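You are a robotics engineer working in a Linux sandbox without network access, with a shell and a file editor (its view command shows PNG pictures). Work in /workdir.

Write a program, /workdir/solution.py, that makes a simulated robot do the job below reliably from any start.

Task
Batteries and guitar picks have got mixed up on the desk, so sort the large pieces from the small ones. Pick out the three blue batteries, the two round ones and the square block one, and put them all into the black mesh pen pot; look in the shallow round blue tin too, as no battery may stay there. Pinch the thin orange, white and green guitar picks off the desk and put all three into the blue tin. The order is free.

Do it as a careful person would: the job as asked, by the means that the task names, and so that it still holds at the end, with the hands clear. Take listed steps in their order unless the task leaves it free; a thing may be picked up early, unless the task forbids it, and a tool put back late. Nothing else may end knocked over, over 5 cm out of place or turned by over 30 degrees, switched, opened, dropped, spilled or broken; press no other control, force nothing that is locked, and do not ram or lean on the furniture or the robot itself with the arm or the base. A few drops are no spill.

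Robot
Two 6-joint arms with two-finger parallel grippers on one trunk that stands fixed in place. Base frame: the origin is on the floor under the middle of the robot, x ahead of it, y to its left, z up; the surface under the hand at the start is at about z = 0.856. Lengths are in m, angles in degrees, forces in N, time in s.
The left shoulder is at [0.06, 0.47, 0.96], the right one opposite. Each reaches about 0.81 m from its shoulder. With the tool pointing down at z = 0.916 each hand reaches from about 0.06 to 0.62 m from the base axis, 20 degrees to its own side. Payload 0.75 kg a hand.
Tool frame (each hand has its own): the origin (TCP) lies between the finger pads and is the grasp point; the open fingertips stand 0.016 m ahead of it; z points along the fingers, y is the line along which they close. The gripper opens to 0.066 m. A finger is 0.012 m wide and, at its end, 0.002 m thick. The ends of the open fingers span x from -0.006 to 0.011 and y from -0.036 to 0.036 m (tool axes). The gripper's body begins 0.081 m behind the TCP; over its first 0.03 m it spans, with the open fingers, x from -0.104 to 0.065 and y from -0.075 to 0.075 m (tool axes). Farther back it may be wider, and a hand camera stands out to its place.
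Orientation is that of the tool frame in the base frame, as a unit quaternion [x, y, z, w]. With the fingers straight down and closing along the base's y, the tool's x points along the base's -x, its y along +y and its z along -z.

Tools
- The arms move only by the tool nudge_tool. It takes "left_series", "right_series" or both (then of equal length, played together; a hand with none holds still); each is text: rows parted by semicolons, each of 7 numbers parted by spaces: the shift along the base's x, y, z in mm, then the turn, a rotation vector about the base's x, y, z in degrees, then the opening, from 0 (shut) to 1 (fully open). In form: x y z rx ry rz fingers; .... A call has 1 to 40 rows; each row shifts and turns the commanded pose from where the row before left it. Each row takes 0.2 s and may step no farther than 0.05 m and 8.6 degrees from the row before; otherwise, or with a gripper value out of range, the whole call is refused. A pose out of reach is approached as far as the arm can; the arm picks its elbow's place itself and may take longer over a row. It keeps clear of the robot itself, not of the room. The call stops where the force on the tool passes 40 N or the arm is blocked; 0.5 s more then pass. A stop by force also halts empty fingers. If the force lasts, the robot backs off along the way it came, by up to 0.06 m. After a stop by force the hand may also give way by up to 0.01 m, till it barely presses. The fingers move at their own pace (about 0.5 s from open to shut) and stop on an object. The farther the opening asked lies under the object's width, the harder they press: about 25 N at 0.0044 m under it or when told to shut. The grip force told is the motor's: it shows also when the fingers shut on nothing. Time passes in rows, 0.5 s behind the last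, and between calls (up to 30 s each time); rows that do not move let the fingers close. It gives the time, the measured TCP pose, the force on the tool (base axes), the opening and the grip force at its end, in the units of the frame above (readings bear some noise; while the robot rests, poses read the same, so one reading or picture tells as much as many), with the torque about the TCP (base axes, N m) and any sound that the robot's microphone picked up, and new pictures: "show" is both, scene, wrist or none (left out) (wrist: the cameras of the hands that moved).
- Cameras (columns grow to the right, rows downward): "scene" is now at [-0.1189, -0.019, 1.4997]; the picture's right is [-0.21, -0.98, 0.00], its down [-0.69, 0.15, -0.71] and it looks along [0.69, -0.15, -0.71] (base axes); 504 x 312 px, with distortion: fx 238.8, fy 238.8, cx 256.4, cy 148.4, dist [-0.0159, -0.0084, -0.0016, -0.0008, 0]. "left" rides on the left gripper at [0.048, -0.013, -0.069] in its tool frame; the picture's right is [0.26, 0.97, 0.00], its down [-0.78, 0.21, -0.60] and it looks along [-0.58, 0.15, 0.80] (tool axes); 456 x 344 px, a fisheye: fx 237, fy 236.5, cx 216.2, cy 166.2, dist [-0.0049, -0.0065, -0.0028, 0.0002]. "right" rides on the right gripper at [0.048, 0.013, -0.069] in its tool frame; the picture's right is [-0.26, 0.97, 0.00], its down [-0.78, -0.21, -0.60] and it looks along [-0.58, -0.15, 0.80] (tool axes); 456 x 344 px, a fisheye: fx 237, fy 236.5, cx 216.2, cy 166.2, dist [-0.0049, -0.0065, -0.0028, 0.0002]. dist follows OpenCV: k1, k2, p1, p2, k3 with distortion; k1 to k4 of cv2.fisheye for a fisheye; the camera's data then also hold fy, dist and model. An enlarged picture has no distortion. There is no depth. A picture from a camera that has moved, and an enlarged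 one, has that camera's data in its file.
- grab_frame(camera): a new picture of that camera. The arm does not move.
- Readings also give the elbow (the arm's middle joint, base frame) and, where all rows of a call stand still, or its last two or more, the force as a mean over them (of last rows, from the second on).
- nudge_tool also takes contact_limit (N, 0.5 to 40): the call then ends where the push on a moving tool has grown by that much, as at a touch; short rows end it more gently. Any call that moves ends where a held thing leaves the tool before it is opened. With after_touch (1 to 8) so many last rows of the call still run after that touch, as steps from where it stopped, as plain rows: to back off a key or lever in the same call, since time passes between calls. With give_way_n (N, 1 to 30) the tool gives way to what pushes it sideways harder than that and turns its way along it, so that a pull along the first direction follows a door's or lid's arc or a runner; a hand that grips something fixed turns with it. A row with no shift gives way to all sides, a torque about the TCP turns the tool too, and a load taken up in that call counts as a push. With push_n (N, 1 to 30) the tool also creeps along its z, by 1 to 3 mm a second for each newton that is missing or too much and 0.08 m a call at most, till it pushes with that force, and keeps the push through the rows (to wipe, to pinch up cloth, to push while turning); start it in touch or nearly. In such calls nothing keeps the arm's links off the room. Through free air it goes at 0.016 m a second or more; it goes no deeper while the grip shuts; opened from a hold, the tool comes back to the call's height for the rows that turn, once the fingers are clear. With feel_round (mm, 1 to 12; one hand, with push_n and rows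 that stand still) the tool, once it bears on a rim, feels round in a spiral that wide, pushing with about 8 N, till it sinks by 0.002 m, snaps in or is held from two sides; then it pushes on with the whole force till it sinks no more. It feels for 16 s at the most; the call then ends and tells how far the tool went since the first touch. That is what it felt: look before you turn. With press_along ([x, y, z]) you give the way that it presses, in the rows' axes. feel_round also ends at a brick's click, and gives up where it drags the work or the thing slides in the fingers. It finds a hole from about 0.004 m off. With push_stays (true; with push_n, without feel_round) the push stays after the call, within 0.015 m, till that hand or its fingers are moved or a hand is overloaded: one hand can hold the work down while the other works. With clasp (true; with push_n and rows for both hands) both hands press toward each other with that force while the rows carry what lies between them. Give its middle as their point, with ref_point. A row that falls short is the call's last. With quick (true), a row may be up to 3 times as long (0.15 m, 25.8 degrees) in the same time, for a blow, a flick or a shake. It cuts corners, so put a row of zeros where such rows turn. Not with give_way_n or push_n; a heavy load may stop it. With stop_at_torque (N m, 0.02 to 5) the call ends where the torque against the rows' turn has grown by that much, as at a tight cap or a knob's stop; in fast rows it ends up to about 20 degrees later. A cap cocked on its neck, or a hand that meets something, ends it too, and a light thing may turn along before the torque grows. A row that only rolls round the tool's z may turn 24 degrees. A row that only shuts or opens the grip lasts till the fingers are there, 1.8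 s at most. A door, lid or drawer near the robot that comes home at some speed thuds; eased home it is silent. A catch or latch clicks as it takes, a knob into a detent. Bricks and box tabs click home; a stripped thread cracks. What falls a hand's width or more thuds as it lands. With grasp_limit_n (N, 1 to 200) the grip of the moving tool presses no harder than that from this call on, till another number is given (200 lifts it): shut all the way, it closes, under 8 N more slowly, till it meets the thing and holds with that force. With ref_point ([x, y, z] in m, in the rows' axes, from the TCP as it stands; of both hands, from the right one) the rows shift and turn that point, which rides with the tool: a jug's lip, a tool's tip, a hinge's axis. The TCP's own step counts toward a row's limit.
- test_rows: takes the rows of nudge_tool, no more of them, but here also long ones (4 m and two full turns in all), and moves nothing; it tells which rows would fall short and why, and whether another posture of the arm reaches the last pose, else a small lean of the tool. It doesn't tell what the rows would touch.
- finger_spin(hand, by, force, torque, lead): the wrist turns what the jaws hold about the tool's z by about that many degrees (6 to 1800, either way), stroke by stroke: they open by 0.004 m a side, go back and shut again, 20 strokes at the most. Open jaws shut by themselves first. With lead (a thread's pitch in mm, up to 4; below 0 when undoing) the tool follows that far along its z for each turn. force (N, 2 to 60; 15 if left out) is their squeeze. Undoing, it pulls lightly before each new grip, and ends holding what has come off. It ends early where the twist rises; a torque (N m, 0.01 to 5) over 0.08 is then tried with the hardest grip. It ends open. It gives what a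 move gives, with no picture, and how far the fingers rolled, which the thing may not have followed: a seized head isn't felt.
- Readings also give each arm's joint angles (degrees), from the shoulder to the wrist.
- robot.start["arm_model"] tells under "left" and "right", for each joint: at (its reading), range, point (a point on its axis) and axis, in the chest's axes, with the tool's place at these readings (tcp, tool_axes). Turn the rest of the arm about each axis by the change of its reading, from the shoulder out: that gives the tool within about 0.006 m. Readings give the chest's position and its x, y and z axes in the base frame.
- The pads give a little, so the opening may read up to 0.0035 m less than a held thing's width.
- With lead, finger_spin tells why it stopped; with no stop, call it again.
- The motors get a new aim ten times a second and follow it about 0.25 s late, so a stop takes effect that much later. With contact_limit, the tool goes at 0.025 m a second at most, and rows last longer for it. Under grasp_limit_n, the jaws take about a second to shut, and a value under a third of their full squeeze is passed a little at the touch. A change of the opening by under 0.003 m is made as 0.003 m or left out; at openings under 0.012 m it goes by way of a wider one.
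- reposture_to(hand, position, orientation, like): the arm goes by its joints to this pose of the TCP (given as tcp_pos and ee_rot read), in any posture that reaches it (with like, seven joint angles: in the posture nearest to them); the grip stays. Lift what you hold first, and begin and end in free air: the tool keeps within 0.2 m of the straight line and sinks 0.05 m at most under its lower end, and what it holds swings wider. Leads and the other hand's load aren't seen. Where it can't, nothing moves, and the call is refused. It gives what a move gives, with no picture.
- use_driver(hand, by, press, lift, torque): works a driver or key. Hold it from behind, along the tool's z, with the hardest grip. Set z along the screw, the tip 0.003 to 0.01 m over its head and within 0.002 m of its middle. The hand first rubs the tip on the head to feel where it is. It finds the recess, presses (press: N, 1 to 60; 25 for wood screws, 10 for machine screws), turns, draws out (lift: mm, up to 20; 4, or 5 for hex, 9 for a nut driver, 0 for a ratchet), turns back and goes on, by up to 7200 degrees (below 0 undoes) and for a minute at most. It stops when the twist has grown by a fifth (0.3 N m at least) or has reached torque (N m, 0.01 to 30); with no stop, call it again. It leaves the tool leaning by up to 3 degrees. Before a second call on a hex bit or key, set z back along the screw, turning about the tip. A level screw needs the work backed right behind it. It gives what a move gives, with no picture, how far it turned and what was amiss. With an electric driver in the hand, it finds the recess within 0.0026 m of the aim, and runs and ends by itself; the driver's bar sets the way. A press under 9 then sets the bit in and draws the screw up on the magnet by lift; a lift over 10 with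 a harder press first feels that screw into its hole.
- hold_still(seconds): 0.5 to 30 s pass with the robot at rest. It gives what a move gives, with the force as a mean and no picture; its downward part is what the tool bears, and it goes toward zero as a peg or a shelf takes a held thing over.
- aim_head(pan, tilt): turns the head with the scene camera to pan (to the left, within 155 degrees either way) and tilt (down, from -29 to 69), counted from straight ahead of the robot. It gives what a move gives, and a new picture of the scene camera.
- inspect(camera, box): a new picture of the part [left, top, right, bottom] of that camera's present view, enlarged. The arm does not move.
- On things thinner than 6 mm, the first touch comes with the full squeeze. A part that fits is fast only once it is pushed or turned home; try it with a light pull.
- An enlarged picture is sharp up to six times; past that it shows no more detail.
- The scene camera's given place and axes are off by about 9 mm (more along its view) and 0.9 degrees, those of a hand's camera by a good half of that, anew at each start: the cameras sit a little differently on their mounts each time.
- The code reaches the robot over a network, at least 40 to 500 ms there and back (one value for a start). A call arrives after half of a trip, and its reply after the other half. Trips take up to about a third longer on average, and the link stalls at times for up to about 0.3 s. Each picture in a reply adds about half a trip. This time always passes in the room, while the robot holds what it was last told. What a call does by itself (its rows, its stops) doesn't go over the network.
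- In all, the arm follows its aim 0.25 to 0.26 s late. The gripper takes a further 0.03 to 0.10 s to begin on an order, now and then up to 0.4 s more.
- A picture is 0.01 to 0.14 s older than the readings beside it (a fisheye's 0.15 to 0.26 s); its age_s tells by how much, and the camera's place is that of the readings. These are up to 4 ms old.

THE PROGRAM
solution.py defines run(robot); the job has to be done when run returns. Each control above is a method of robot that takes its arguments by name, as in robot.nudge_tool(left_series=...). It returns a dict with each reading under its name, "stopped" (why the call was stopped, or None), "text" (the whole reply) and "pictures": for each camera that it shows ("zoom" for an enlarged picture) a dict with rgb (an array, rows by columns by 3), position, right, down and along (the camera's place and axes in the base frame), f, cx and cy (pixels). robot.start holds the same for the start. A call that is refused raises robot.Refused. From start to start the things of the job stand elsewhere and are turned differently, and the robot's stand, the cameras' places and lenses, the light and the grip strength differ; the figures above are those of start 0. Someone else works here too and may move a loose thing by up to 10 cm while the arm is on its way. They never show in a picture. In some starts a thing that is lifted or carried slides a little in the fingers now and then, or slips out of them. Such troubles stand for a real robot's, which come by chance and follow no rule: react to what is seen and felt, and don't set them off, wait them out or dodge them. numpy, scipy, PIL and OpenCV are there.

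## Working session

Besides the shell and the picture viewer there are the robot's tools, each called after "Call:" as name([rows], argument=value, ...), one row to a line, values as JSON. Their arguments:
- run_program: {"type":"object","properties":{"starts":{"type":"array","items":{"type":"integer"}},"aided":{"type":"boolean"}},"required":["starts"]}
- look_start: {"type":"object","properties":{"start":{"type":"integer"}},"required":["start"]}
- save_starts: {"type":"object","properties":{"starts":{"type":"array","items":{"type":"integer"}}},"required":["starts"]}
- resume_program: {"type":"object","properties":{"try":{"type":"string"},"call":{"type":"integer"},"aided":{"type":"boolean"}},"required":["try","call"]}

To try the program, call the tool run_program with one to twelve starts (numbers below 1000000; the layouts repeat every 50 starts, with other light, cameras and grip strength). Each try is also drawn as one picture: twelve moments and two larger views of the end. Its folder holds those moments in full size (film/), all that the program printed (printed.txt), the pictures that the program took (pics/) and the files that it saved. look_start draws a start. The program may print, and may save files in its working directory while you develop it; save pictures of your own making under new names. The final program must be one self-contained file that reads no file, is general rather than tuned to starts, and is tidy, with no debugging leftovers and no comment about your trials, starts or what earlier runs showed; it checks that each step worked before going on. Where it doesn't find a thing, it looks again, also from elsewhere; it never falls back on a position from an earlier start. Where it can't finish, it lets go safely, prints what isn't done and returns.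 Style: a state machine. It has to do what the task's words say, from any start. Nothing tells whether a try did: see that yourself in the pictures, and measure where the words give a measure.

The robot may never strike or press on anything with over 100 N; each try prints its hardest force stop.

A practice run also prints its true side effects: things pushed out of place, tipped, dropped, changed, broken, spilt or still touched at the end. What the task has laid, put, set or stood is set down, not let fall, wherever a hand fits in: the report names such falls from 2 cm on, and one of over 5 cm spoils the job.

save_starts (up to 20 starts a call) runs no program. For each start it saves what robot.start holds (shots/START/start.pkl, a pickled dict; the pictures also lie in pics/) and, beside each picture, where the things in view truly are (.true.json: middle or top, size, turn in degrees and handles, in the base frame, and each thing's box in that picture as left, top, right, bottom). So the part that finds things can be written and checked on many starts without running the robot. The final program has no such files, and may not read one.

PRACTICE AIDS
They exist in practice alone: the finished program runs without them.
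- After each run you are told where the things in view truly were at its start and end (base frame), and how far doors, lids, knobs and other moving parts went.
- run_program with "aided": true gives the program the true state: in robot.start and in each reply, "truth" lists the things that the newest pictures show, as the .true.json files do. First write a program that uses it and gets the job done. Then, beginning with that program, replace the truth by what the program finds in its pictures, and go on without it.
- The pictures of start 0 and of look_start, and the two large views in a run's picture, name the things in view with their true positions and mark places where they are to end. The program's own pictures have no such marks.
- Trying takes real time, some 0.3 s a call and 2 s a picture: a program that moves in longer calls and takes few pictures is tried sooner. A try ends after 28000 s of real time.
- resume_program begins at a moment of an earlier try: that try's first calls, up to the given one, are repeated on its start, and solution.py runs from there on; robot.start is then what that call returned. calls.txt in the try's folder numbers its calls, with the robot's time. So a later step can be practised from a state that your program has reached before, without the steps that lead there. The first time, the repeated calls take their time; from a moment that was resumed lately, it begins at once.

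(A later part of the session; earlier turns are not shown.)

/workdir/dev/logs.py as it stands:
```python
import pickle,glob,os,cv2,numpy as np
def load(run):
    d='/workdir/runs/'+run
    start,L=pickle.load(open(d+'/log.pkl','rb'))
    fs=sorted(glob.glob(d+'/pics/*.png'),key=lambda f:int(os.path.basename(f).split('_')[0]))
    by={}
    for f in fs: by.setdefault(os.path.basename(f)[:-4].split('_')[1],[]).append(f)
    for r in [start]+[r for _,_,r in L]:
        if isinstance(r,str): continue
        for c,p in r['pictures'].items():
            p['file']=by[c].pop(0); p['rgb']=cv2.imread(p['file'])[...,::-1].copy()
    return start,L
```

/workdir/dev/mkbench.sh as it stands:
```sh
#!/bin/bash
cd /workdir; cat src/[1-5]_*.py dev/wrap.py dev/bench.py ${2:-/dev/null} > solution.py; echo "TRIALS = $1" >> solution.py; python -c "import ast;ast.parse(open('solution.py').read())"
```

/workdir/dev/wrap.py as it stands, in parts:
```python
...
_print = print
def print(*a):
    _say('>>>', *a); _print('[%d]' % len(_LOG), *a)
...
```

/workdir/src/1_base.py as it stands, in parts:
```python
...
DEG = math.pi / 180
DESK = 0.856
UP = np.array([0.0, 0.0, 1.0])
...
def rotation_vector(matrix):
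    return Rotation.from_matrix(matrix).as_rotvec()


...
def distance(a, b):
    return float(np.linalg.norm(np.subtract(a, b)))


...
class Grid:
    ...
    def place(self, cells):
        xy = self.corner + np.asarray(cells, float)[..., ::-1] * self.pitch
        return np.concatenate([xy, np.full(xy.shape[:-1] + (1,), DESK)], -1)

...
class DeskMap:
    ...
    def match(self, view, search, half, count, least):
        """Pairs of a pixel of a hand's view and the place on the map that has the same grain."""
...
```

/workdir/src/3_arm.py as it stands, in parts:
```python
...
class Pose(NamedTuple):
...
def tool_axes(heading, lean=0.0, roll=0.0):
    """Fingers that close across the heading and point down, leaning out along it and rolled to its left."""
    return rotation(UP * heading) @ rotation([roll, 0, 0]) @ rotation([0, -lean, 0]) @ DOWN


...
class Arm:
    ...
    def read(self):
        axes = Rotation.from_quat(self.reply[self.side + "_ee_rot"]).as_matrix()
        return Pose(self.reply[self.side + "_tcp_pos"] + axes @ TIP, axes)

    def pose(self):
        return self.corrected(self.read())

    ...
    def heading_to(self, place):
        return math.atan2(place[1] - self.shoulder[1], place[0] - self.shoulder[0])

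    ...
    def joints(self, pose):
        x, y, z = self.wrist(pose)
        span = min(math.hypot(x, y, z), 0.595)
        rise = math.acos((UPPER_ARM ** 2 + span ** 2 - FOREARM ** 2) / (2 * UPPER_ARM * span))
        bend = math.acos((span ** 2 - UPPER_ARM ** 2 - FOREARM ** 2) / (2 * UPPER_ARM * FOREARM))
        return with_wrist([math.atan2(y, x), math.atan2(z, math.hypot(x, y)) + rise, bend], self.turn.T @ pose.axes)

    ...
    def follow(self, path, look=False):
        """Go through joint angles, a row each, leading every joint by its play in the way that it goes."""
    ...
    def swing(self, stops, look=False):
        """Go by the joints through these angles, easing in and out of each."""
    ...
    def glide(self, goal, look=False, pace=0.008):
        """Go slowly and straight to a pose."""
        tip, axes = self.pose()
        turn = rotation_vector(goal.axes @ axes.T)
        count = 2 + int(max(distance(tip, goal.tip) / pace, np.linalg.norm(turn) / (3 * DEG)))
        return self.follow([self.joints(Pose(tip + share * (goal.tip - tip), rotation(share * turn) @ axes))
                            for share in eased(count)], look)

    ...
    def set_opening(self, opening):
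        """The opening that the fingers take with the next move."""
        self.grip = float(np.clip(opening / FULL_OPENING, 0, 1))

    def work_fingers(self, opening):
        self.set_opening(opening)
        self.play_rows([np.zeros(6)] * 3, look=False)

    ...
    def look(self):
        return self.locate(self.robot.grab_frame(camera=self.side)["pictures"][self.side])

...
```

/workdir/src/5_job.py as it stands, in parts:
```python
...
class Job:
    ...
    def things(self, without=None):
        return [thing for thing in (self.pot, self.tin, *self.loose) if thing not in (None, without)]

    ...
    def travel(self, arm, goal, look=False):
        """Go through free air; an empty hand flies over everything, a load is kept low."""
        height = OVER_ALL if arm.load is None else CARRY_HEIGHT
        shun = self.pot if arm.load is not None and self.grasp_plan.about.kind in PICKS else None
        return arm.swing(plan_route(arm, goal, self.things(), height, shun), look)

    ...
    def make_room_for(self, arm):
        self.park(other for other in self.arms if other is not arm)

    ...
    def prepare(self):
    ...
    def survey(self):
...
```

Call:
run_program(starts=[1,4], aided=true)

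```text
start 1: the program ran to its end; ended at 296 s after 154 calls; force stops 0; side effects: none; picture: runs/013_start1/film.png
truly, at the start (base frame, m): aa battery middle [0.43, -0.05, 0.867], turned -90.0 degrees; pen pot middle [0.545, -0.05, 0.905], turned -90.0 degrees; aa battery middle [0.429, -0.379, 0.863], turned 18.0 degrees; block battery middle [0.475, 0.125, 0.88], turned -77.0 degrees; guitar pick middle [0.529, 0.03, 0.857], turned -91.0 degrees; pick tin middle [0.43, -0.05, 0.867], turned -90.0 degrees; guitar pick middle [0.401, -0.254, 0.857], turned -105.0 degrees; guitar pick middle [0.515, -0.124, 0.857], turned 59.0 degrees; Space key middle [0.587, 0.51, 0.873], slid to -0.0 (shut 0.0, open 0.003); right Alt key middle [0.589, 0.44, 0.873], slid to -0.0 (shut 0.0, open 0.003); Sys key middle [0.589, 0.416, 0.873], slid to -0.0 (shut 0.0, open 0.003); Menu key middle [0.59, 0.393, 0.873], slid to -0.0 (shut 0.0, open 0.003); M key middle [0.607, 0.475, 0.873], slid to -0.0 (shut 0.0, open 0.003); N key middle [0.606, 0.494, 0.873], slid to -0.0 (shut 0.0, open 0.003); comma key middle [0.607, 0.457, 0.873], slid to -0.0 (shut 0.0, open 0.003); B key middle [0.606, 0.513, 0.873], slid to -0.0 (shut 0.0, open 0.003)
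truly, at the end (base frame, m): aa battery middle [0.43, -0.05, 0.867], turned -90.0 degrees; pen pot middle [0.545, -0.05, 0.905], turned -90.0 degrees; aa battery middle [0.429, -0.379, 0.863], turned 18.0 degrees; block battery middle [0.475, 0.125, 0.88], turned -77.0 degrees; guitar pick middle [0.529, 0.03, 0.857], turned -91.0 degrees; pick tin middle [0.43, -0.05, 0.867], turned -90.0 degrees; guitar pick middle [0.363, -0.164, 0.857], turned 170.0 degrees; guitar pick middle [0.515, -0.124, 0.857], turned 59.0 degrees; patch cable plug middle [0.613, -0.12, 0.862], turned 180.0 degrees; patch cable plug middle [0.613, -0.075, 0.862], turned -180.0 degrees; right click button middle [0.626, 0.011, 0.876], slid to -0.0 (shut 0.0, open 0.001); left click button middle [0.621, 0.047, 0.876], slid to -0.0 (shut 0.0, open 0.001); Space key middle [0.587, 0.51, 0.873], slid to -0.0 (shut 0.0, open 0.003); right Alt key middle [0.589, 0.44, 0.873], slid to -0.0 (shut 0.0, open 0.003); patch cable plug middle [0.693, -0.15, 0.862], turned 180.0 degrees; Sys key middle [0.589, 0.416, 0.873], slid to -0.0 (shut 0.0, open 0.003)
truly, parts that move: Space key slides from 0 (shut) to 3 (open) mm: -0 at the start, -0 to -0 on the way, -0 at the end; right Alt key slides from 0 (shut) to 3 (open) mm: -0 at the start, -0 to -0 on the way, -0 at the end; Sys key slides from 0 (shut) to 3 (open) mm: -0 at the start, -0 to -0 on the way, -0 at the end; Menu key slides from 0 (shut) to 3 (open) mm: -0 at the start, -0 to -0 on the way, -0 at the end; M key slides from 0 (shut) to 3 (open) mm: -0 at the start, -0 to -0 on the way, -0 at the end; N key slides from 0 (shut) to 3 (open) mm: -0 at the start, -0 to -0 on the way, -0 at the end; comma key slides from 0 (shut) to 3 (open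) mm: -0 at the start, -0 to -0 on the way, -0 at the end; B key slides from 0 (shut) to 3 (open) mm: -0 at the start, -0 to -0 on the way, -0 at the end
[28] g0 lean0 sq6 pr3: off [0.2 1.7 1.4] Fz 14 w 20.6(4N) 20.6 20.6 OK
[40] g1 lean0 sq6 pr3: off [-0.3  0.   1.7] Fz 12 w 21.5(4N) 0.0 0.0 FAIL
[49] g0 lean10 sq6 pr3: off [-0.2 -0.6  1.1] Fz 16 w 0.0(11N) 0.0 0.0 FAIL
[58] g1 lean10 sq6 pr3: off [-0.6 -1.1  0.8] Fz 16 w 31.3(3N) 12.8 0.0 FAIL
[70] g0 lean25 sq6 pr3: off [-0.3 -0.5  0.5] Fz 5 w 0.0(0N) 0.3 0.0 FAIL
[79] g1 lean25 sq6 pr3: off [-0.2 -0.7 -0.1] Fz 17 w 23.2(4N) 0.0 0.0 FAIL
[88] g0 lean0 sq12 pr3: off [-0.6 -0.1  1.1] Fz 4 w 22.0(10N) 22.0 22.0 OK
(1, 0, 12, 3) trouble the right arm was stopped: stopped in row 1 (right hand): the held thi
[106] g0 lean10 sq12 pr3: off [ 0.7 -1.5  1. ] Fz 15 w 19.7(9N) 0.0 0.0 FAIL
(1, 10, 12, 3) trouble the right arm was stopped: stopped in row 4 (right hand): the held thi
[123] g0 lean25 sq12 pr3: off [-0.3 -0.7 -0.1] Fz 3 w 0.0(5N) 0.0 0.0 FAIL
[132] g1 lean25 sq12 pr3: off [-0.2 -1.9  0.3] Fz 7 w 0.0(20N) 0.0 0.0 FAIL
[141] g0 lean0 sq200 pr3: off [-1.4  0.7  1.2] Fz 12 w 0.0(24N) 0.0 0.0 FAIL
[150] g0 lean10 sq200 pr3: off [ 1.3 -0.5  1.1] Fz 11 w 7.8(33N) 0.0 0.0 FAIL
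pr su t=296 cpu=11

start 4: the program ran to its end; ended at 356 s after 179 calls; force stops 0; side effects: pick white on the floor; picture: runs/013_start4/film.png
truly, at the start (base frame, m): aa battery middle [0.43, -0.05, 0.867], turned -90.0 degrees; pen pot middle [0.495, 0.071, 0.905], turned -79.0 degrees; aa battery middle [0.443, -0.276, 0.863], turned -47.0 degrees; block battery middle [0.591, 0.119, 0.88], turned 74.0 degrees; guitar pick middle [0.457, 0.18, 0.857], turned 112.0 degrees; pick tin middle [0.43, -0.05, 0.867], turned -90.0 degrees; guitar pick middle [0.347, -0.232, 0.857], turned -12.0 degrees; guitar pick middle [0.532, -0.125, 0.857], turned 160.0 degrees; patch cable plug middle [0.613, -0.12, 0.862], turned 180.0 degrees; patch cable plug middle [0.613, -0.075, 0.862], turned -180.0 degrees; left click button middle [0.621, 0.047, 0.876], slid to -0.0 (shut 0.0, open 0.001); number pad comma key middle [0.594, 0.224, 0.873], slid to -0.0 (shut 0.0, open 0.003); right click button middle [0.626, 0.011, 0.876], slid to -0.0 (shut 0.0, open 0.001); number pad dot key middle [0.594, 0.243, 0.873], slid to -0.0 (shut 0.0, open 0.003); number pad Ent key middle [0.613, 0.224, 0.873], slid to -0.0 (shut 0.0, open 0.003)
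truly, at the end (base frame, m): aa battery middle [0.43, -0.05, 0.867], turned -90.0 degrees; pen pot middle [0.495, 0.067, 0.905], turned -82.0 degrees; aa battery middle [0.443, -0.276, 0.863], turned -47.0 degrees; block battery middle [0.591, 0.119, 0.88], turned 74.0 degrees; guitar pick middle [0.443, 0.178, 0.857], turned 92.0 degrees; pick tin middle [0.43, -0.05, 0.867], turned -90.0 degrees; guitar pick middle [0.192, -0.222, 0.001], turned 167.0 degrees; guitar pick middle [0.532, -0.125, 0.857], turned 160.0 degrees; number pad dot key middle [0.594, 0.243, 0.873], slid to -0.0 (shut 0.0, open 0.003); number pad 0 key middle [0.593, 0.271, 0.873], slid to -0.0 (shut 0.0, open 0.003); number pad 2 key middle [0.612, 0.262, 0.873], slid to -0.0 (shut 0.0, open 0.003); Right key middle [0.592, 0.305, 0.873], slid to -0.0 (shut 0.0, open 0.003); number pad 1 key middle [0.612, 0.281, 0.873], slid to -0.0 (shut 0.0, open 0.003); number pad 5 key middle [0.631, 0.263, 0.873], slid to -0.0 (shut 0.0, open 0.003); Down key middle [0.592, 0.324, 0.873], slid to -0.0 (shut 0.0, open 0.003); number pad 4 key middle [0.63, 0.281, 0.873], slid to -0.0 (shut 0.0, open 0.003)
truly, parts that move: left click button slides from 0 (shut) to 1 (open) mm: -0 at the start, -0 to -0 on the way, -0 at the end; number pad comma key slides from 0 (shut) to 3 (open) mm: -0 at the start, -0 to -0 on the way, -0 at the end; right click button slides from 0 (shut) to 1 (open) mm: -0 at the start, -0 to -0 on the way, -0 at the end; number pad dot key slides from 0 (shut) to 3 (open) mm: -0 at the start, -0 to -0 on the way, -0 at the end; number pad Ent key slides from 0 (shut) to 3 (open) mm: -0 at the start, -0 to -0 on the way, -0 at the end; Space key slides from 0 (shut) to 3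 (open) mm: -0 at the start, -0 to -0 on the way, -0 at the end; right Alt key slides from 0 (shut) to 3 (open) mm: -0 at the start, -0 to -0 on the way, -0 at the end; Sys key slides from 0 (shut) to 3 (open) mm: -0 at the start, -0 to -0 on the way, -0 at the end
[31] g0 lean0 sq6 pr3: off [ 0.4 -1.5 -1.8] Fz 21 w 29.1(3N) 15.3 0.0 FAIL
[43] g1 lean0 sq6 pr3: off [ 0.7  2.3 -1.7] Fz 14 w 18.9(4N) 0.0 0.0 FAIL
[52] g0 lean10 sq6 pr3: off [ 1.9 -1.3 -1.9] Fz 19 w 29.4(4N) 12.3 0.9 FAIL
[64] g1 lean10 sq6 pr3: off [-0.1  0.5 -1.4] Fz 14 w 30.0(6N) 8.4 0.6 FAIL
[76] g0 lean25 sq6 pr3: off [-2.8 -2.1 -7.1] Fz 32 w 30.6(4N) 15.0 0.0 FAIL
[88] g1 lean25 sq6 pr3: off [-1.7  1.  -1.4] Fz 28 w 0.0(4N) 0.0 0.0 FAIL
[97] g0 lean0 sq12 pr3: off [ 0.6 -3.  -1.2] Fz 18 w 33.9(11N) 0.0 0.0 FAIL
[106] g1 lean0 sq12 pr3: off [ 1.1  1.4 -1.8] Fz 22 w 34.8(10N) 0.0 0.0 FAIL
[115] g0 lean10 sq12 pr3: off [ 1.5 -0.8 -1.9] Fz 21 w 26.7(11N) 0.0 0.0 FAIL
(1, 10, 12, 3) trouble the right arm was stopped: stopped in row 4 (right hand): the held thi
[142] g0 lean25 sq12 pr3: off [ -8.1  -5.3 -14.6] Fz 27 w 0.0(7N) 0.0 0.0 FAIL
[151] g1 lean25 sq12 pr3: off [-2.9 -0.7  0.1] Fz 6 w 0.0(2N) 0.0 0.0 FAIL
[160] g0 lean0 sq200 pr3: off [ 0.2 -0.9 -0.6] Fz 14 w 21.9(21N) 21.9 21.9 OK
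[172] g0 lean10 sq200 pr3: off [ 0.1  0.7 -0.8] Fz 14 w 21.9(21N) 21.9 21.9 OK
pr su su t=356 cpu=14
```

```bash
cd /workdir && cat > dev/zooms.py <<'E'
import sys,re; sys.path.insert(0,'/workdir/dev')
from logs import load
import cv2,numpy as np
T=[]
for run in sys.argv[1:]:
    s,L=load(run)
    for l in open('/workdir/runs/%s/printed.txt'%run):
        m=re.match(r'\[(\d+)\] (.*?): off.* w (.*)',l)
        if not m: continue
        r=L[int(m[1])][2]
        im=cv2.resize(r['pictures']['zoom']['rgb'][...,::-1],(330,330),interpolation=cv2.INTER_AREA)
        cv2.putText(im,m[2],(3,14),0,0.5,(0,0,255),2); cv2.putText(im,m[3],(3,32),0,0.5,(0,0,255),2); T.append(im)
n=5
while len(T)%n: T.append(T[0]*0)
cv2.imwrite('/workdir/dev/t.png',np.vstack([np.hstack(T[i:i+n]) for i in range(0,len(T),n)]))
E
python dev/zooms.py 013_start1 013_start4
```

```text
(no output)
```

View /workdir/dev/t.png

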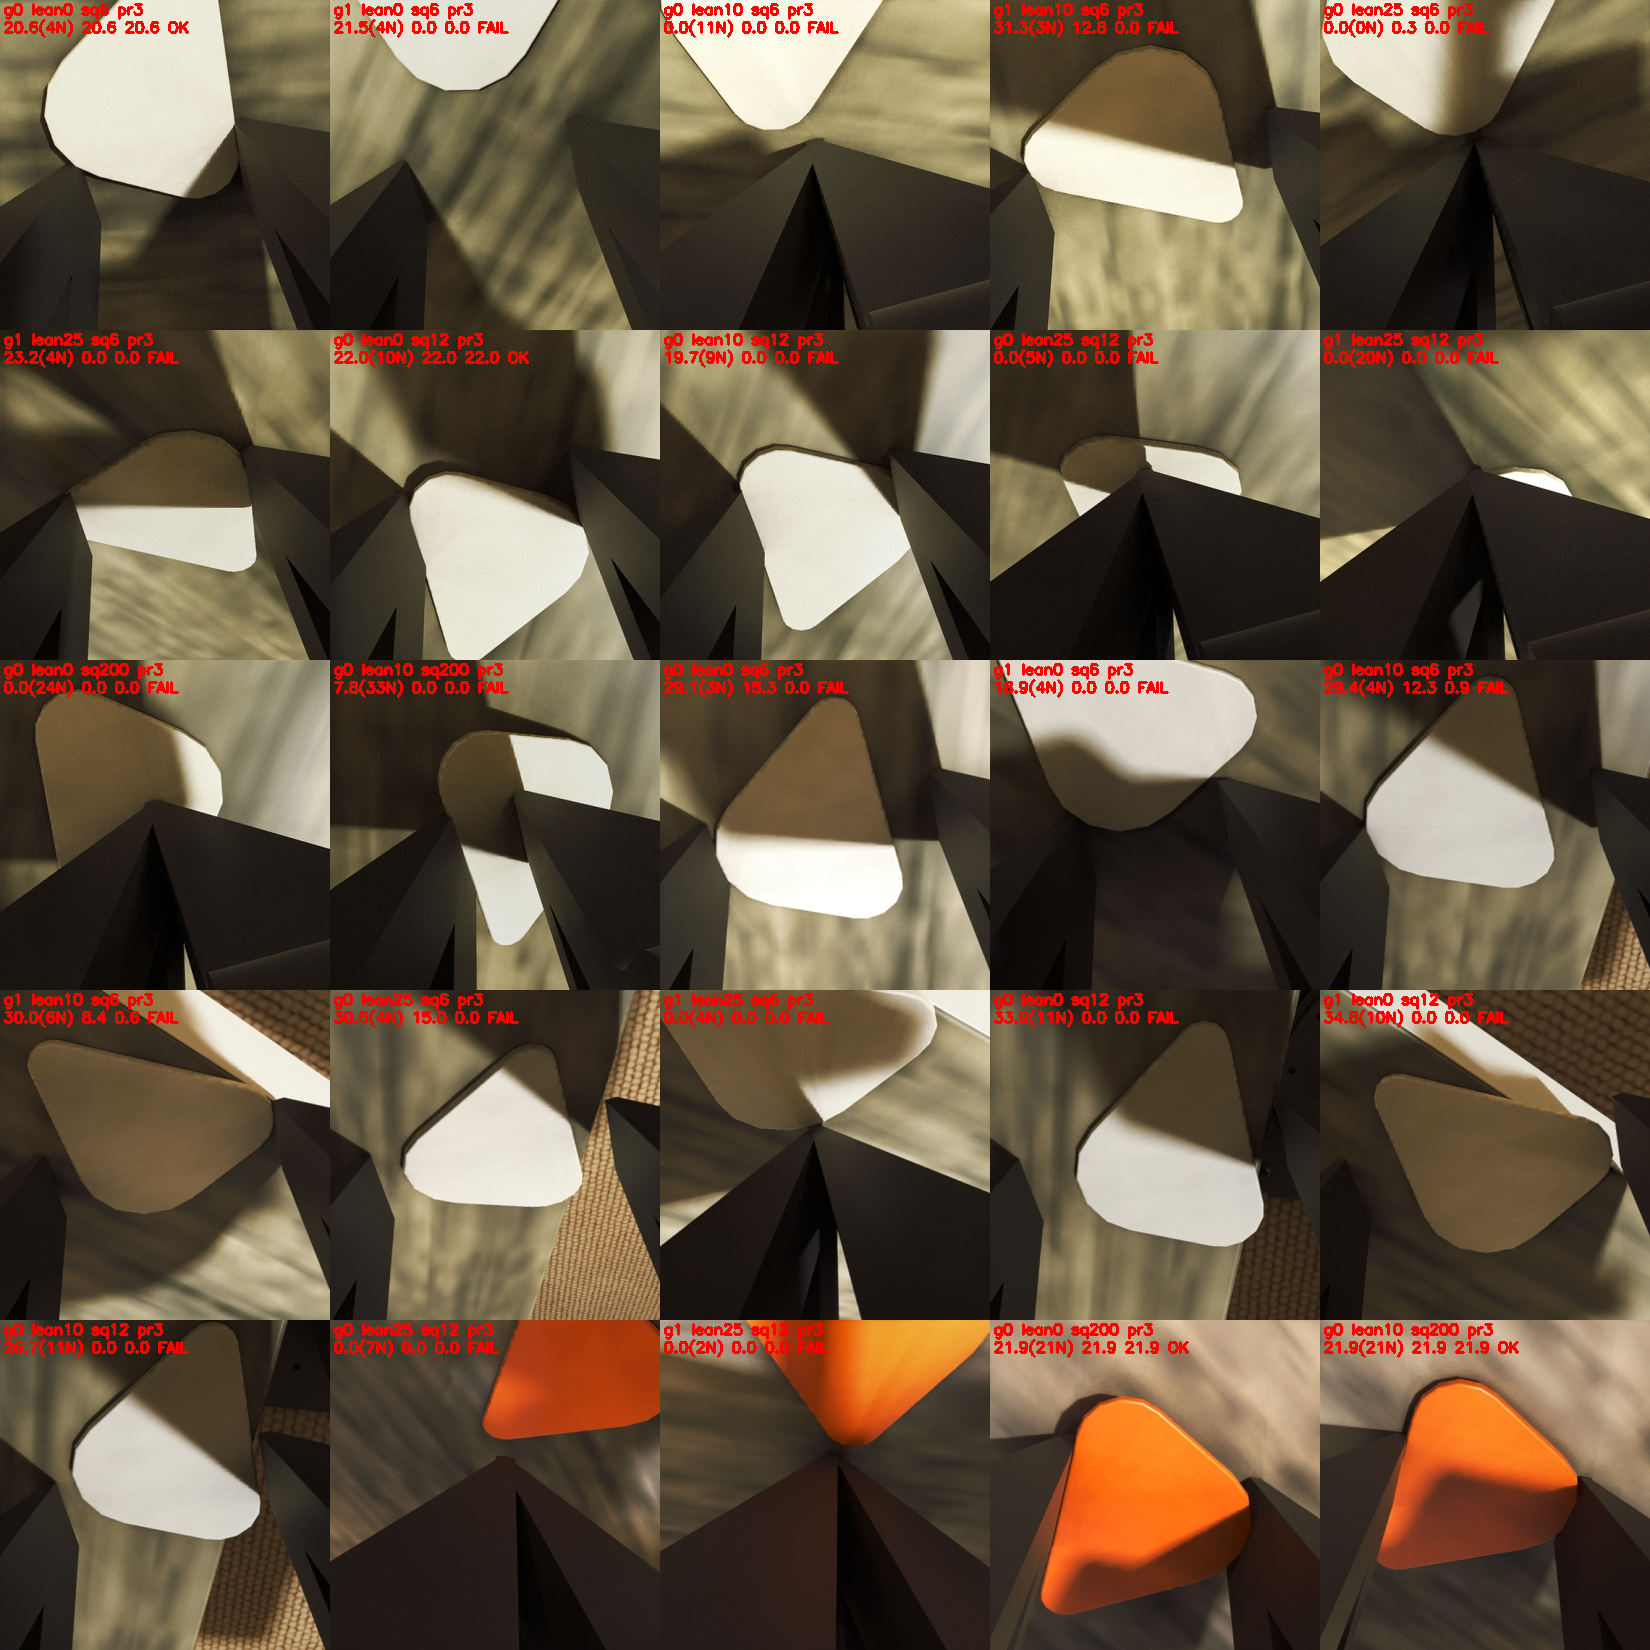

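```bash
cd /workdir && cat > dev/b2.py <<'E'

def _run(robot):
    job = Job(robot); job.prepare(); job.survey()
    out = open('bench.txt', 'w')
    def P(*a): _print(*a, file=out, flush=True)
    for arm, (x, y), hd in ((job.arms[1], (0.36, -0.17), 0), (job.arms[1], (0.47, -0.2), 1.2), (job.arms[0], (0.36, 0.2), 0)):
        job.make_room_for(arm)
        ax = tool_axes(arm.heading_to((x, y)) + hd, -2 * DEG)
        at = lambda h: Pose(np.array([x, y, DESK + h]), ax)
        arm.set_opening(0.034); job.travel(arm, at(0.05), look=True); arm.glide(at(0.02), look=True); arm.glide(at(0.005), look=True)
        def show(tag):
            p = arm.pose(); r = arm.read()
            P(tag, 'vis', np.round((p.tip - at(0).tip) * 1000, 2).tolist(), 'read z %.2f' % ((r.tip[2] - DESK) * 1000), 'rot', np.round(rotation_vector(ax.T @ p.axes) / DEG, 2).tolist(), 'F', arm.reply[arm.side + '_force'], 'w %.1f' % (arm.opening * 1000))
        P('---', arm.side, x, y); show('start')
        for k in range(11):
            q = arm.joints(arm.pose()); goal = arm.pose(); goal = Pose(goal.tip - UP * 0.001, goal.axes)
            arm.follow([arm.joints(goal)], look=True); show('step %d' % k)
        for push in (1, 3):
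            arm.glide(at(0.02)); arm.glide(at(0.004), look=True); show('up')
            arm.reply = robot.nudge_tool(**{arm.side + '_series': ';'.join(['0 0 0 0 0 0 %.3f' % arm.grip] * 15)}, push_n=push)
            arm.look(); show('push %d' % push); P([l for l in arm.reply['text'].split('\n') if 'push' in l or 'creep' in l or 'crept' in l])
            arm.squeeze = 8; arm.work_fingers(0); arm.look(); show(' shut8'); arm.squeeze = 200; arm.work_fingers(0.034)
        arm.glide(at(0.03))
E
dev/mkbench.sh "[]" dev/b2.py
```

```text
(no output)
```

Call:
run_program(starts=[1], aided=true)

```text
start 1: the program ran to its end; ended at 184 s after 110 calls; force stops 0; side effects: none; picture: runs/014_start1/film.png
truly, at the start (base frame, m): aa battery middle [0.43, -0.05, 0.867], turned -90.0 degrees; pen pot middle [0.545, -0.05, 0.905], turned -90.0 degrees; aa battery middle [0.429, -0.379, 0.863], turned 18.0 degrees; block battery middle [0.475, 0.125, 0.88], turned -77.0 degrees; guitar pick middle [0.529, 0.03, 0.857], turned -91.0 degrees; pick tin middle [0.43, -0.05, 0.867], turned -90.0 degrees; guitar pick middle [0.401, -0.254, 0.857], turned -105.0 degrees; guitar pick middle [0.515, -0.124, 0.857], turned 59.0 degrees; Space key middle [0.587, 0.51, 0.873], slid to -0.0 (shut 0.0, open 0.003); right Alt key middle [0.589, 0.44, 0.873], slid to -0.0 (shut 0.0, open 0.003); Sys key middle [0.589, 0.416, 0.873], slid to -0.0 (shut 0.0, open 0.003); Menu key middle [0.59, 0.393, 0.873], slid to -0.0 (shut 0.0, open 0.003); M key middle [0.607, 0.475, 0.873], slid to -0.0 (shut 0.0, open 0.003); N key middle [0.606, 0.494, 0.873], slid to -0.0 (shut 0.0, open 0.003); comma key middle [0.607, 0.457, 0.873], slid to -0.0 (shut 0.0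, open 0.003); B key middle [0.606, 0.513, 0.873], slid to -0.0 (shut 0.0, open 0.003)
truly, at the end (base frame, m): aa battery middle [0.43, -0.05, 0.867], turned -90.0 degrees; pen pot middle [0.545, -0.05, 0.905], turned -90.0 degrees; aa battery middle [0.429, -0.379, 0.863], turned 18.0 degrees; block battery middle [0.475, 0.125, 0.88], turned -77.0 degrees; guitar pick middle [0.529, 0.03, 0.857], turned -91.0 degrees; pick tin middle [0.43, -0.05, 0.867], turned -90.0 degrees; guitar pick middle [0.401, -0.254, 0.857], turned -105.0 degrees; guitar pick middle [0.515, -0.124, 0.857], turned 59.0 degrees; number pad comma key middle [0.594, 0.224, 0.873], slid to -0.0 (shut 0.0, open 0.003); number pad Ent key middle [0.613, 0.224, 0.873], slid to -0.0 (shut 0.0, open 0.003); number pad equals key middle [0.632, 0.225, 0.873], slid to -0.0 (shut 0.0, open 0.003); number pad 6 key middle [0.631, 0.244, 0.873], slid to -0.0 (shut 0.0, open 0.003); Menu key middle [0.59, 0.393, 0.873], slid to -0.0 (shut 0.0, open 0.003); number pad plus key middle [0.651, 0.225, 0.873], slid to -0.0 (shut 0.0, open 0.003); number pad 9 key middle [0.65, 0.244, 0.873], slid to -0.0 (shut 0.0, open 0.003); USB stick middle [0.658, 0.144, 0.86], turned 20.0 degrees
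truly, parts that move: Space key slides from 0 (shut) to 3 (open) mm: -0 at the start, -0 to -0 on the way, -0 at the end; right Alt key slides from 0 (shut) to 3 (open) mm: -0 at the start, -0 to -0 on the way, -0 at the end; Sys key slides from 0 (shut) to 3 (open) mm: -0 at the start, -0 to -0 on the way, -0 at the end; Menu key slides from 0 (shut) to 3 (open) mm: -0 at the start, -0 to -0 on the way, -0 at the end; M key slides from 0 (shut) to 3 (open) mm: -0 at the start, -0 to -0 on the way, -0 at the end; N key slides from 0 (shut) to 3 (open) mm: -0 at the start, -0 to -0 on the way, -0 at the end; comma key slides from 0 (shut) to 3 (open) mm: -0 at the start, -0 to -0 on the way, -0 at the end; B key slides from 0 (shut) to 3 (open) mm: -0 at the start, -0 to -0 on the way, -0 at the end
pr su t=184 cpu=18
```

```bash
cd /workdir; cat runs/014_start1/bench.txt
```

```text
--- right 0.36 -0.17
start vis [-0.3, -0.13, 5.3] read z 6.25 rot [0.0, 0.57, 0.15] F [0.3, 1.6, 5.7] w 33.9
step 0 vis [-0.23, -0.21, 4.58] read z 5.45 rot [-0.09, 0.56, 0.14] F [0.7, 2.0, 6.2] w 33.9
step 1 vis [-0.24, -0.22, 4.12] read z 4.75 rot [-0.09, 0.52, 0.06] F [1.4, 2.5, 6.1] w 33.9
step 2 vis [-0.0, -0.1, 2.5] read z 3.05 rot [-0.18, 0.53, 0.16] F [1.4, 3.1, 6.4] w 33.9
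step 3 vis [0.07, -0.24, 0.85] read z 1.45 rot [-0.06, 0.45, 0.13] F [1.7, 4.0, 6.4] w 33.9
step 4 vis [-0.6, -0.96, -0.22] read z 0.55 rot [-0.16, 0.55, 0.11] F [2.2, 2.9, 5.6] w 33.9
step 5 vis [-0.39, -0.8, -1.08] read z -0.25 rot [-0.08, 0.62, 0.27] F [1.2, 1.7, 6.6] w 33.9
step 6 vis [-0.5, -0.8, -1.21] read z -0.55 rot [-0.14, 0.47, 0.07] F [6.6, 7.3, 14.4] w 33.9
step 7 vis [-0.45, -0.87, -1.25] read z -0.56 rot [-0.15, 0.4, 0.06] F [5.6, 6.0, 13.6] w 33.9
step 8 vis [-0.42, -0.9, -1.42] read z -0.56 rot [-0.07, 0.26, 0.01] F [5.1, 5.6, 14.8] w 33.9
step 9 vis [-0.31, -0.86, -1.51] read z -0.56 rot [-0.04, 0.2, 0.04] F [4.1, 5.0, 16.4] w 33.9
step 10 vis [-0.34, -0.84, -1.53] read z -0.56 rot [-0.02, 0.18, 0.02] F [0.5, 0.4, 17.0] w 33.9
up vis [0.03, -0.68, 6.1] read z 6.94 rot [-0.06, 0.05, -0.2] F [5.0, 4.8, 4.5] w 33.9
push 1 vis [0.49, -0.08, 1.91] read z 2.73 rot [-0.03, -0.41, -0.21] F [1.2, 1.8, 5.6] w 33.9
[]
 shut8 vis [-0.74, -0.87, -1.64] read z -0.37 rot [0.46, -0.38, -0.01] F [-1.5, -0.7, 3.0] w 0.0
up vis [0.37, -0.22, 9.07] read z 9.83 rot [-0.53, -0.16, 0.02] F [2.0, 3.7, 6.1] w 33.9
push 3 vis [0.52, -0.67, -1.64] read z -0.68 rot [-0.4, -0.53, 0.37] F [4.3, 5.6, 12.5] w 33.9
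[]
 shut8 vis [0.68, -0.83, -1.46] read z -0.68 rot [-0.26, -0.47, 0.31] F [-0.1, -0.7, 10.9] w 0.9
--- right 0.47 -0.2
start vis [0.09, 0.38, 5.57] read z 7.11 rot [0.54, 0.2, 0.24] F [3.7, 1.6, 6.4] w 33.9
step 0 vis [-0.39, 0.2, 4.38] read z 5.91 rot [0.53, 0.22, 0.32] F [3.7, 2.6, 5.1] w 33.9
step 1 vis [-0.37, 0.35, 3.24] read z 4.81 rot [0.53, 0.25, 0.28] F [2.2, 1.5, 4.5] w 33.9
step 2 vis [-0.41, 0.37, 2.22] read z 3.71 rot [0.5, 0.28, 0.32] F [2.6, 1.6, 5.1] w 33.9
step 3 vis [-0.37, 0.46, 1.33] read z 2.81 rot [0.51, 0.27, 0.28] F [2.6, 2.2, 5.0] w 33.9
step 4 vis [-0.37, 0.54, 0.37] read z 2.01 rot [0.51, 0.26, 0.27] F [3.3, 0.9, 5.0] w 33.9
step 5 vis [-0.32, 0.72, -0.43] read z 1.01 rot [0.49, 0.34, 0.4] F [3.4, 1.6, 5.7] w 33.9
step 6 vis [-0.4, 0.76, -1.32] read z 0.11 rot [0.53, 0.34, 0.32] F [1.4, 1.3, 7.6] w 33.9
step 7 vis [-0.31, 0.72, -1.28] read z 0.01 rot [0.54, 0.33, 0.3] F [8.2, 6.6, 10.9] w 33.9
step 8 vis [-0.25, 0.76, -1.27] read z 0.01 rot [0.63, 0.26, 0.41] F [0.9, 0.1, 9.4] w 34.2
step 9 vis [-0.25, 0.8, -1.29] read z 0.01 rot [0.64, 0.38, 0.42] F [1.9, 0.4, 10.4] w 34.2
step 10 vis [-0.16, 0.72, -1.23] read z 0.01 rot [0.63, 0.29, 0.29] F [2.3, 1.5, 12.2] w 34.2
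up vis [0.1, -0.83, 4.44] read z 5.91 rot [-0.09, 0.31, -0.03] F [14.7, 10.3, -0.7] w 33.9
push 1 vis [1.06, 0.07, 0.1] read z 1.20 rot [0.73, 0.01, 0.05] F [9.5, 6.8, 3.1] w 33.9
[]
 shut8 vis [0.83, -0.13, -0.85] read z 0.60 rot [0.61, -0.06, -0.19] F [0.1, 0.2, -0.2] w 0.0
up vis [-2.08, 0.86, 2.52] read z 4.08 rot [-0.14, -0.34, -0.32] F [14.0, 11.9, -0.4] w 33.9
push 3 vis [-0.0, 1.34, -1.33] read z 0.08 rot [0.99, -0.88, -0.32] F [5.2, 3.4, 7.5] w 34.5
[]
 shut8 vis [-0.12, 1.07, -1.61] read z -0.22 rot [0.88, -0.92, -0.3] F [-11.1, -6.4, 1.7] w 0.0
--- left 0.36 0.2
start vis [0.3, -0.98, 6.22] read z 7.81 rot [0.0, -0.19, -0.06] F [3.9, -2.0, 5.4] w 33.9
step 0 vis [-0.18, -0.6, 4.59] read z 6.22 rot [-0.05, 0.06, -0.09] F [-0.2, 0.5, 4.7] w 33.9
step 1 vis [-0.41, -0.22, 3.14] read z 4.82 rot [0.02, 0.22, -0.09] F [0.3, -0.3, 4.7] w 33.9
step 2 vis [-0.29, -0.23, 2.78] read z 4.42 rot [-0.03, 0.16, -0.1] F [0.0, -1.2, 4.7] w 33.9
step 3 vis [-0.23, -0.25, 1.28] read z 2.92 rot [-0.02, 0.13, -0.09] F [2.0, -2.4, 5.3] w 33.9
step 4 vis [-0.53, -0.01, 0.85] read z 2.52 rot [-0.06, 0.2, -0.11] F [0.7, -1.5, 6.0] w 33.9
step 5 vis [-0.46, -0.12, -0.75] read z 0.62 rot [-0.07, 0.3, -0.11] F [3.0, -2.4, 6.8] w 33.9
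step 6 vis [-0.66, -0.13, -1.01] read z 0.22 rot [-0.14, 0.36, -0.15] F [1.6, -2.8, 8.0] w 33.9
step 7 vis [-0.64, -0.1, -1.16] read z 0.22 rot [-0.18, 0.27, -0.16] F [4.6, -4.6, 12.4] w 33.9
step 8 vis [-0.63, -0.11, -1.11] read z 0.12 rot [-0.14, 0.26, -0.11] F [-1.3, 1.3, 11.3] w 33.9
step 9 vis [-0.6, -0.13, -1.09] read z 0.12 rot [-0.04, 0.14, 0.1] F [6.6, -3.6, 17.2] w 33.9
step 10 vis [-0.58, -0.12, -1.08] read z 0.12 rot [-0.02, 0.13, 0.13] F [1.2, 0.7, 15.1] w 33.9
up vis [1.14, 0.18, 6.56] read z 8.01 rot [-0.14, -0.29, -0.18] F [3.4, -1.7, 6.7] w 33.9
push 1 vis [0.76, 0.07, 2.49] read z 4.21 rot [-0.21, -0.12, -0.25] F [3.6, -2.4, 6.3] w 33.9
[]
 shut8 vis [-0.74, -0.83, 1.39] read z 3.12 rot [0.3, -0.06, -0.25] F [1.2, -0.2, 4.9] w 0.0
up vis [0.12, -0.01, 7.34] read z 9.11 rot [0.3, -0.62, 0.19] F [2.5, -4.0, 7.0] w 33.9
push 3 vis [0.38, -0.15, -1.27] read z 0.31 rot [0.39, -0.64, 0.21] F [2.2, -1.9, 8.4] w 33.9
[]
 shut8 vis [2.36, 2.39, -1.38] read z 0.20 rot [0.1, -0.79, -0.04] F [0.5, 1.4, 6.1] w 0.0
```

```bash
cd /workdir && cat > dev/mv.py <<'E'
import sys,re,pickle,numpy as np
from scipy.spatial.transform import Rotation as R
np.set_printoptions(precision=1,suppress=True,linewidth=200)
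def pose(r,s):
    a=R.from_quat(r[s+'_ee_rot']).as_matrix(); return np.array(r[s+'_tcp_pos'])+a@[0.001,0,0.016],a
for run in sys.argv[1:]:
    s,L=pickle.load(open('/workdir/runs/%s/log.pkl'%run,'rb'))
    for l in open('/workdir/runs/%s/printed.txt'%run):
        m=re.match(r'\[(\d+)\] (.*?): off(.*) w (.*)',l)
        if not m: continue
        n=int(m[1]); side=[k for k in L[n-1][1] if 'series' in k][0][:-7]
        (p0,a0),(p1,a1)=pose(L[n-2][2],side),pose(L[n-1][2],side)
        print(m[2].ljust(22),m[3].ljust(26),'moved',(p1-p0)@a0*1000,'dz %.1f'%((p1-p0)[2]*1000),'rot',R.from_matrix(a0.T@a1).as_rotvec()*57.3,'Fz',L[n-1][2][side+'_force'][2],m[4])
E
python dev/mv.py 013_start1 013_start4
```

```text
g0 lean0 sq6 pr3        [0.2 1.7 1.4] Fz 14       moved [-0.6  0.6  0.1] dz -0.1 rot [-0.3 -0.4  0.1] Fz 11.5 20.6(4N) 20.6 20.6 OK
g1 lean0 sq6 pr3        [-0.3  0.   1.7] Fz 12    moved [-0.1  0.3  0.1] dz -0.1 rot [-0.3 -0.   0. ] Fz 11.2 21.5(4N) 0.0 0.0 FAIL
g0 lean10 sq6 pr3       [-0.2 -0.6  1.1] Fz 16    moved [-0.7  4.4  0.1] dz -0.2 rot [-0.1 -0.4  0. ] Fz 10.3 0.0(11N) 0.0 0.0 FAIL
g1 lean10 sq6 pr3       [-0.6 -1.1  0.8] Fz 16    moved [-0.3  3.2  0.2] dz -0.3 rot [-0.5 -0.1  0.3] Fz 16.1 31.3(3N) 12.8 0.0 FAIL
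g0 lean25 sq6 pr3       [-0.3 -0.5  0.5] Fz 5     moved [ 0.7  3.  -0.6] dz 0.1 rot [-0.2 -0.1  0.1] Fz 5.8 0.0(0N) 0.3 0.0 FAIL
g1 lean25 sq6 pr3       [-0.2 -0.7 -0.1] Fz 17    moved [-1.6  1.4  0.3] dz 0.3 rot [ 0.1 -0.3 -0.3] Fz 8.8 23.2(4N) 0.0 0.0 FAIL
g0 lean0 sq12 pr3       [-0.6 -0.1  1.1] Fz 4     moved [ 0.1 -1.4  0. ] dz -0.0 rot [ 0.2 -0.3  0. ] Fz 4.6 22.0(10N) 22.0 22.0 OK
g0 lean10 sq12 pr3      [ 0.7 -1.5  1. ] Fz 15    moved [-1.5  0.6 -0. ] dz 0.2 rot [ 0.5 -0.5 -0.1] Fz 14.3 19.7(9N) 0.0 0.0 FAIL
g0 lean25 sq12 pr3      [-0.3 -0.7 -0.1] Fz 3     moved [-0.4  0.3 -0.7] dz 0.8 rot [ 0.3 -0.1 -0.2] Fz 0.3 0.0(5N) 0.0 0.0 FAIL
g1 lean25 sq12 pr3      [-0.2 -1.9  0.3] Fz 7     moved [-3.2  0.1  1.2] dz 0.2 rot [ 0.3 -0.3 -0.2] Fz 6.2 0.0(20N) 0.0 0.0 FAIL
g0 lean0 sq200 pr3      [-1.4  0.7  1.2] Fz 12    moved [ 0.6  0.1 -0.6] dz 0.6 rot [ 0.2 -0.2 -0.1] Fz 10.4 0.0(24N) 0.0 0.0 FAIL
g0 lean10 sq200 pr3     [ 1.3 -0.5  1.1] Fz 11    moved [-1.6 -1.9 -4.7] dz 5.0 rot [ 0.6 -0.1  0. ] Fz 13.3 7.8(33N) 0.0 0.0 FAIL
g0 lean0 sq6 pr3        [ 0.4 -1.5 -1.8] Fz 21    moved [-0.4  3.2  0.4] dz -0.3 rot [-0.5  0.1 -0.1] Fz 16.8 29.1(3N) 15.3 0.0 FAIL
g1 lean0 sq6 pr3        [ 0.7  2.3 -1.7] Fz 14    moved [-3.2  0.  -0.2] dz 0.2 rot [-0.2 -0.5  0.4] Fz 15.4 18.9(4N) 0.0 0.0 FAIL
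g0 lean10 sq6 pr3       [ 1.9 -1.3 -1.9] Fz 19    moved [-0.2  3.  -0.3] dz 0.4 rot [-0.1 -0.   0.3] Fz 19.4 29.4(4N) 12.3 0.9 FAIL
g1 lean10 sq6 pr3       [-0.1  0.5 -1.4] Fz 14    moved [-0.  -3.7  0.1] dz -0.2 rot [ 0.4 -0.1 -0. ] Fz 19.5 30.0(6N) 8.4 0.6 FAIL
g0 lean25 sq6 pr3       [-2.8 -2.1 -7.1] Fz 32    moved [-0.1 -0.4 -0.1] dz 0.1 rot [ 0.2 -0.1 -0. ] Fz 29.8 30.6(4N) 15.0 0.0 FAIL
g1 lean25 sq6 pr3       [-1.7  1.  -1.4] Fz 28    moved [-1.3  0.6  0.6] dz 0.0 rot [ 0.2 -0.3 -0.1] Fz 14.8 0.0(4N) 0.0 0.0 FAIL
g0 lean0 sq12 pr3       [ 0.6 -3.  -1.2] Fz 18    moved [-0.1 -0.   0. ] dz -0.0 rot [ 0.1 -0.2 -0. ] Fz 14.9 33.9(11N) 0.0 0.0 FAIL
g1 lean0 sq12 pr3       [ 1.1  1.4 -1.8] Fz 22    moved [-0.2 -1.4 -0. ] dz -0.0 rot [ 0.3 -0.1 -0.2] Fz 21.8 34.8(10N) 0.0 0.0 FAIL
g0 lean10 sq12 pr3      [ 1.5 -0.8 -1.9] Fz 21    moved [-0.5 -1.9  0.3] dz -0.2 rot [ 0.5 -0.4 -0.6] Fz 13.6 26.7(11N) 0.0 0.0 FAIL
g0 lean25 sq12 pr3      [ -8.1  -5.3 -14.6] Fz 27 moved [-0.2 -1.6  0.6] dz -0.3 rot [ 0.3 -0.1  0. ] Fz 27.2 0.0(7N) 0.0 0.0 FAIL
g1 lean25 sq12 pr3      [-2.9 -0.7  0.1] Fz 6     moved [-1.   2.5  0.4] dz 0.1 rot [-0.2  0.1  0.4] Fz 5.6 0.0(2N) 0.0 0.0 FAIL
g0 lean0 sq200 pr3      [ 0.2 -0.9 -0.6] Fz 14    moved [-0.6  1.7  0. ] dz -0.0 rot [-0.2 -0.1 -0.5] Fz 13.5 21.9(21N) 21.9 21.9 OK
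g0 lean10 sq200 pr3     [ 0.1  0.7 -0.8] Fz 14    moved [-1.1  0.2  0.3] dz -0.1 rot [-0.   0.1  0.1] Fz 13.6 21.9(21N) 21.9 21.9 OK
```

```bash
cd /workdir && cat > dev/b2.py <<'E'

def _touch(arm, goal, step=0.0015):
    for k in range(8):
        z = arm.read().tip[2]
        arm.glide(Pose(np.append(goal.tip[:2], arm.pose().tip[2] - step), goal.axes), pace=0.004)
        if z - arm.read().tip[2] < 0.0003 and arm.pose().tip[2] < goal.tip[2] + 0.004: return k
    return -1

def _run(robot):
    job = Job(robot); job.prepare(); job.survey()
    out = open('bench.txt', 'w')
    def P(*a): _print(*a, file=out, flush=True)
    for arm in job.arms:
        x, y = max(product((0.36, 0.40, 0.44), arm.sign * np.array([0.14, 0.18, 0.22, 0.26])), key=lambda p: min(distance(p, t.place[:2]) - t.shape.radius for t in job.things()))
        job.make_room_for(arm)
        first = True
        for op, lean, roll in [(66, 0, -2), (66, 0, 0), (66, 0, 2), (4, 0, 0)] + [(4, l, 0) for l in (-24, -12, -6, 6, 12, 24)]:
            ax = tool_axes(arm.heading_to((x, y)), lean * DEG, roll * DEG)
            at = lambda h: Pose(np.array([x, y, DESK + h]), ax)
            arm.set_opening(op / 1000)
            if first: job.travel(arm, at(0.05), look=True); first = False
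            arm.swing([arm.joints(at(0.035))]); arm.glide(at(0.012), look=True); arm.glide(at(0.004))
            k = _touch(arm, at(0)); arm.look(); p = arm.pose()
            P(arm.side, 'op', op, 'lean %.2f roll %.2f' % (-math.asin(p.axes[2, 0]) / DEG, math.asin(p.axes[2, 1]) / DEG), 'z %.2f' % ((p.tip[2] - DESK) * 1000), 'k', k, 'Fz', arm.reply[arm.side + '_force'][2], 'pairs', arm.pairs and len(arm.pairs[0]))
            arm.glide(at(0.03))
E
dev/mkbench.sh "[]" dev/b2.py
```

```text
(no output)
```

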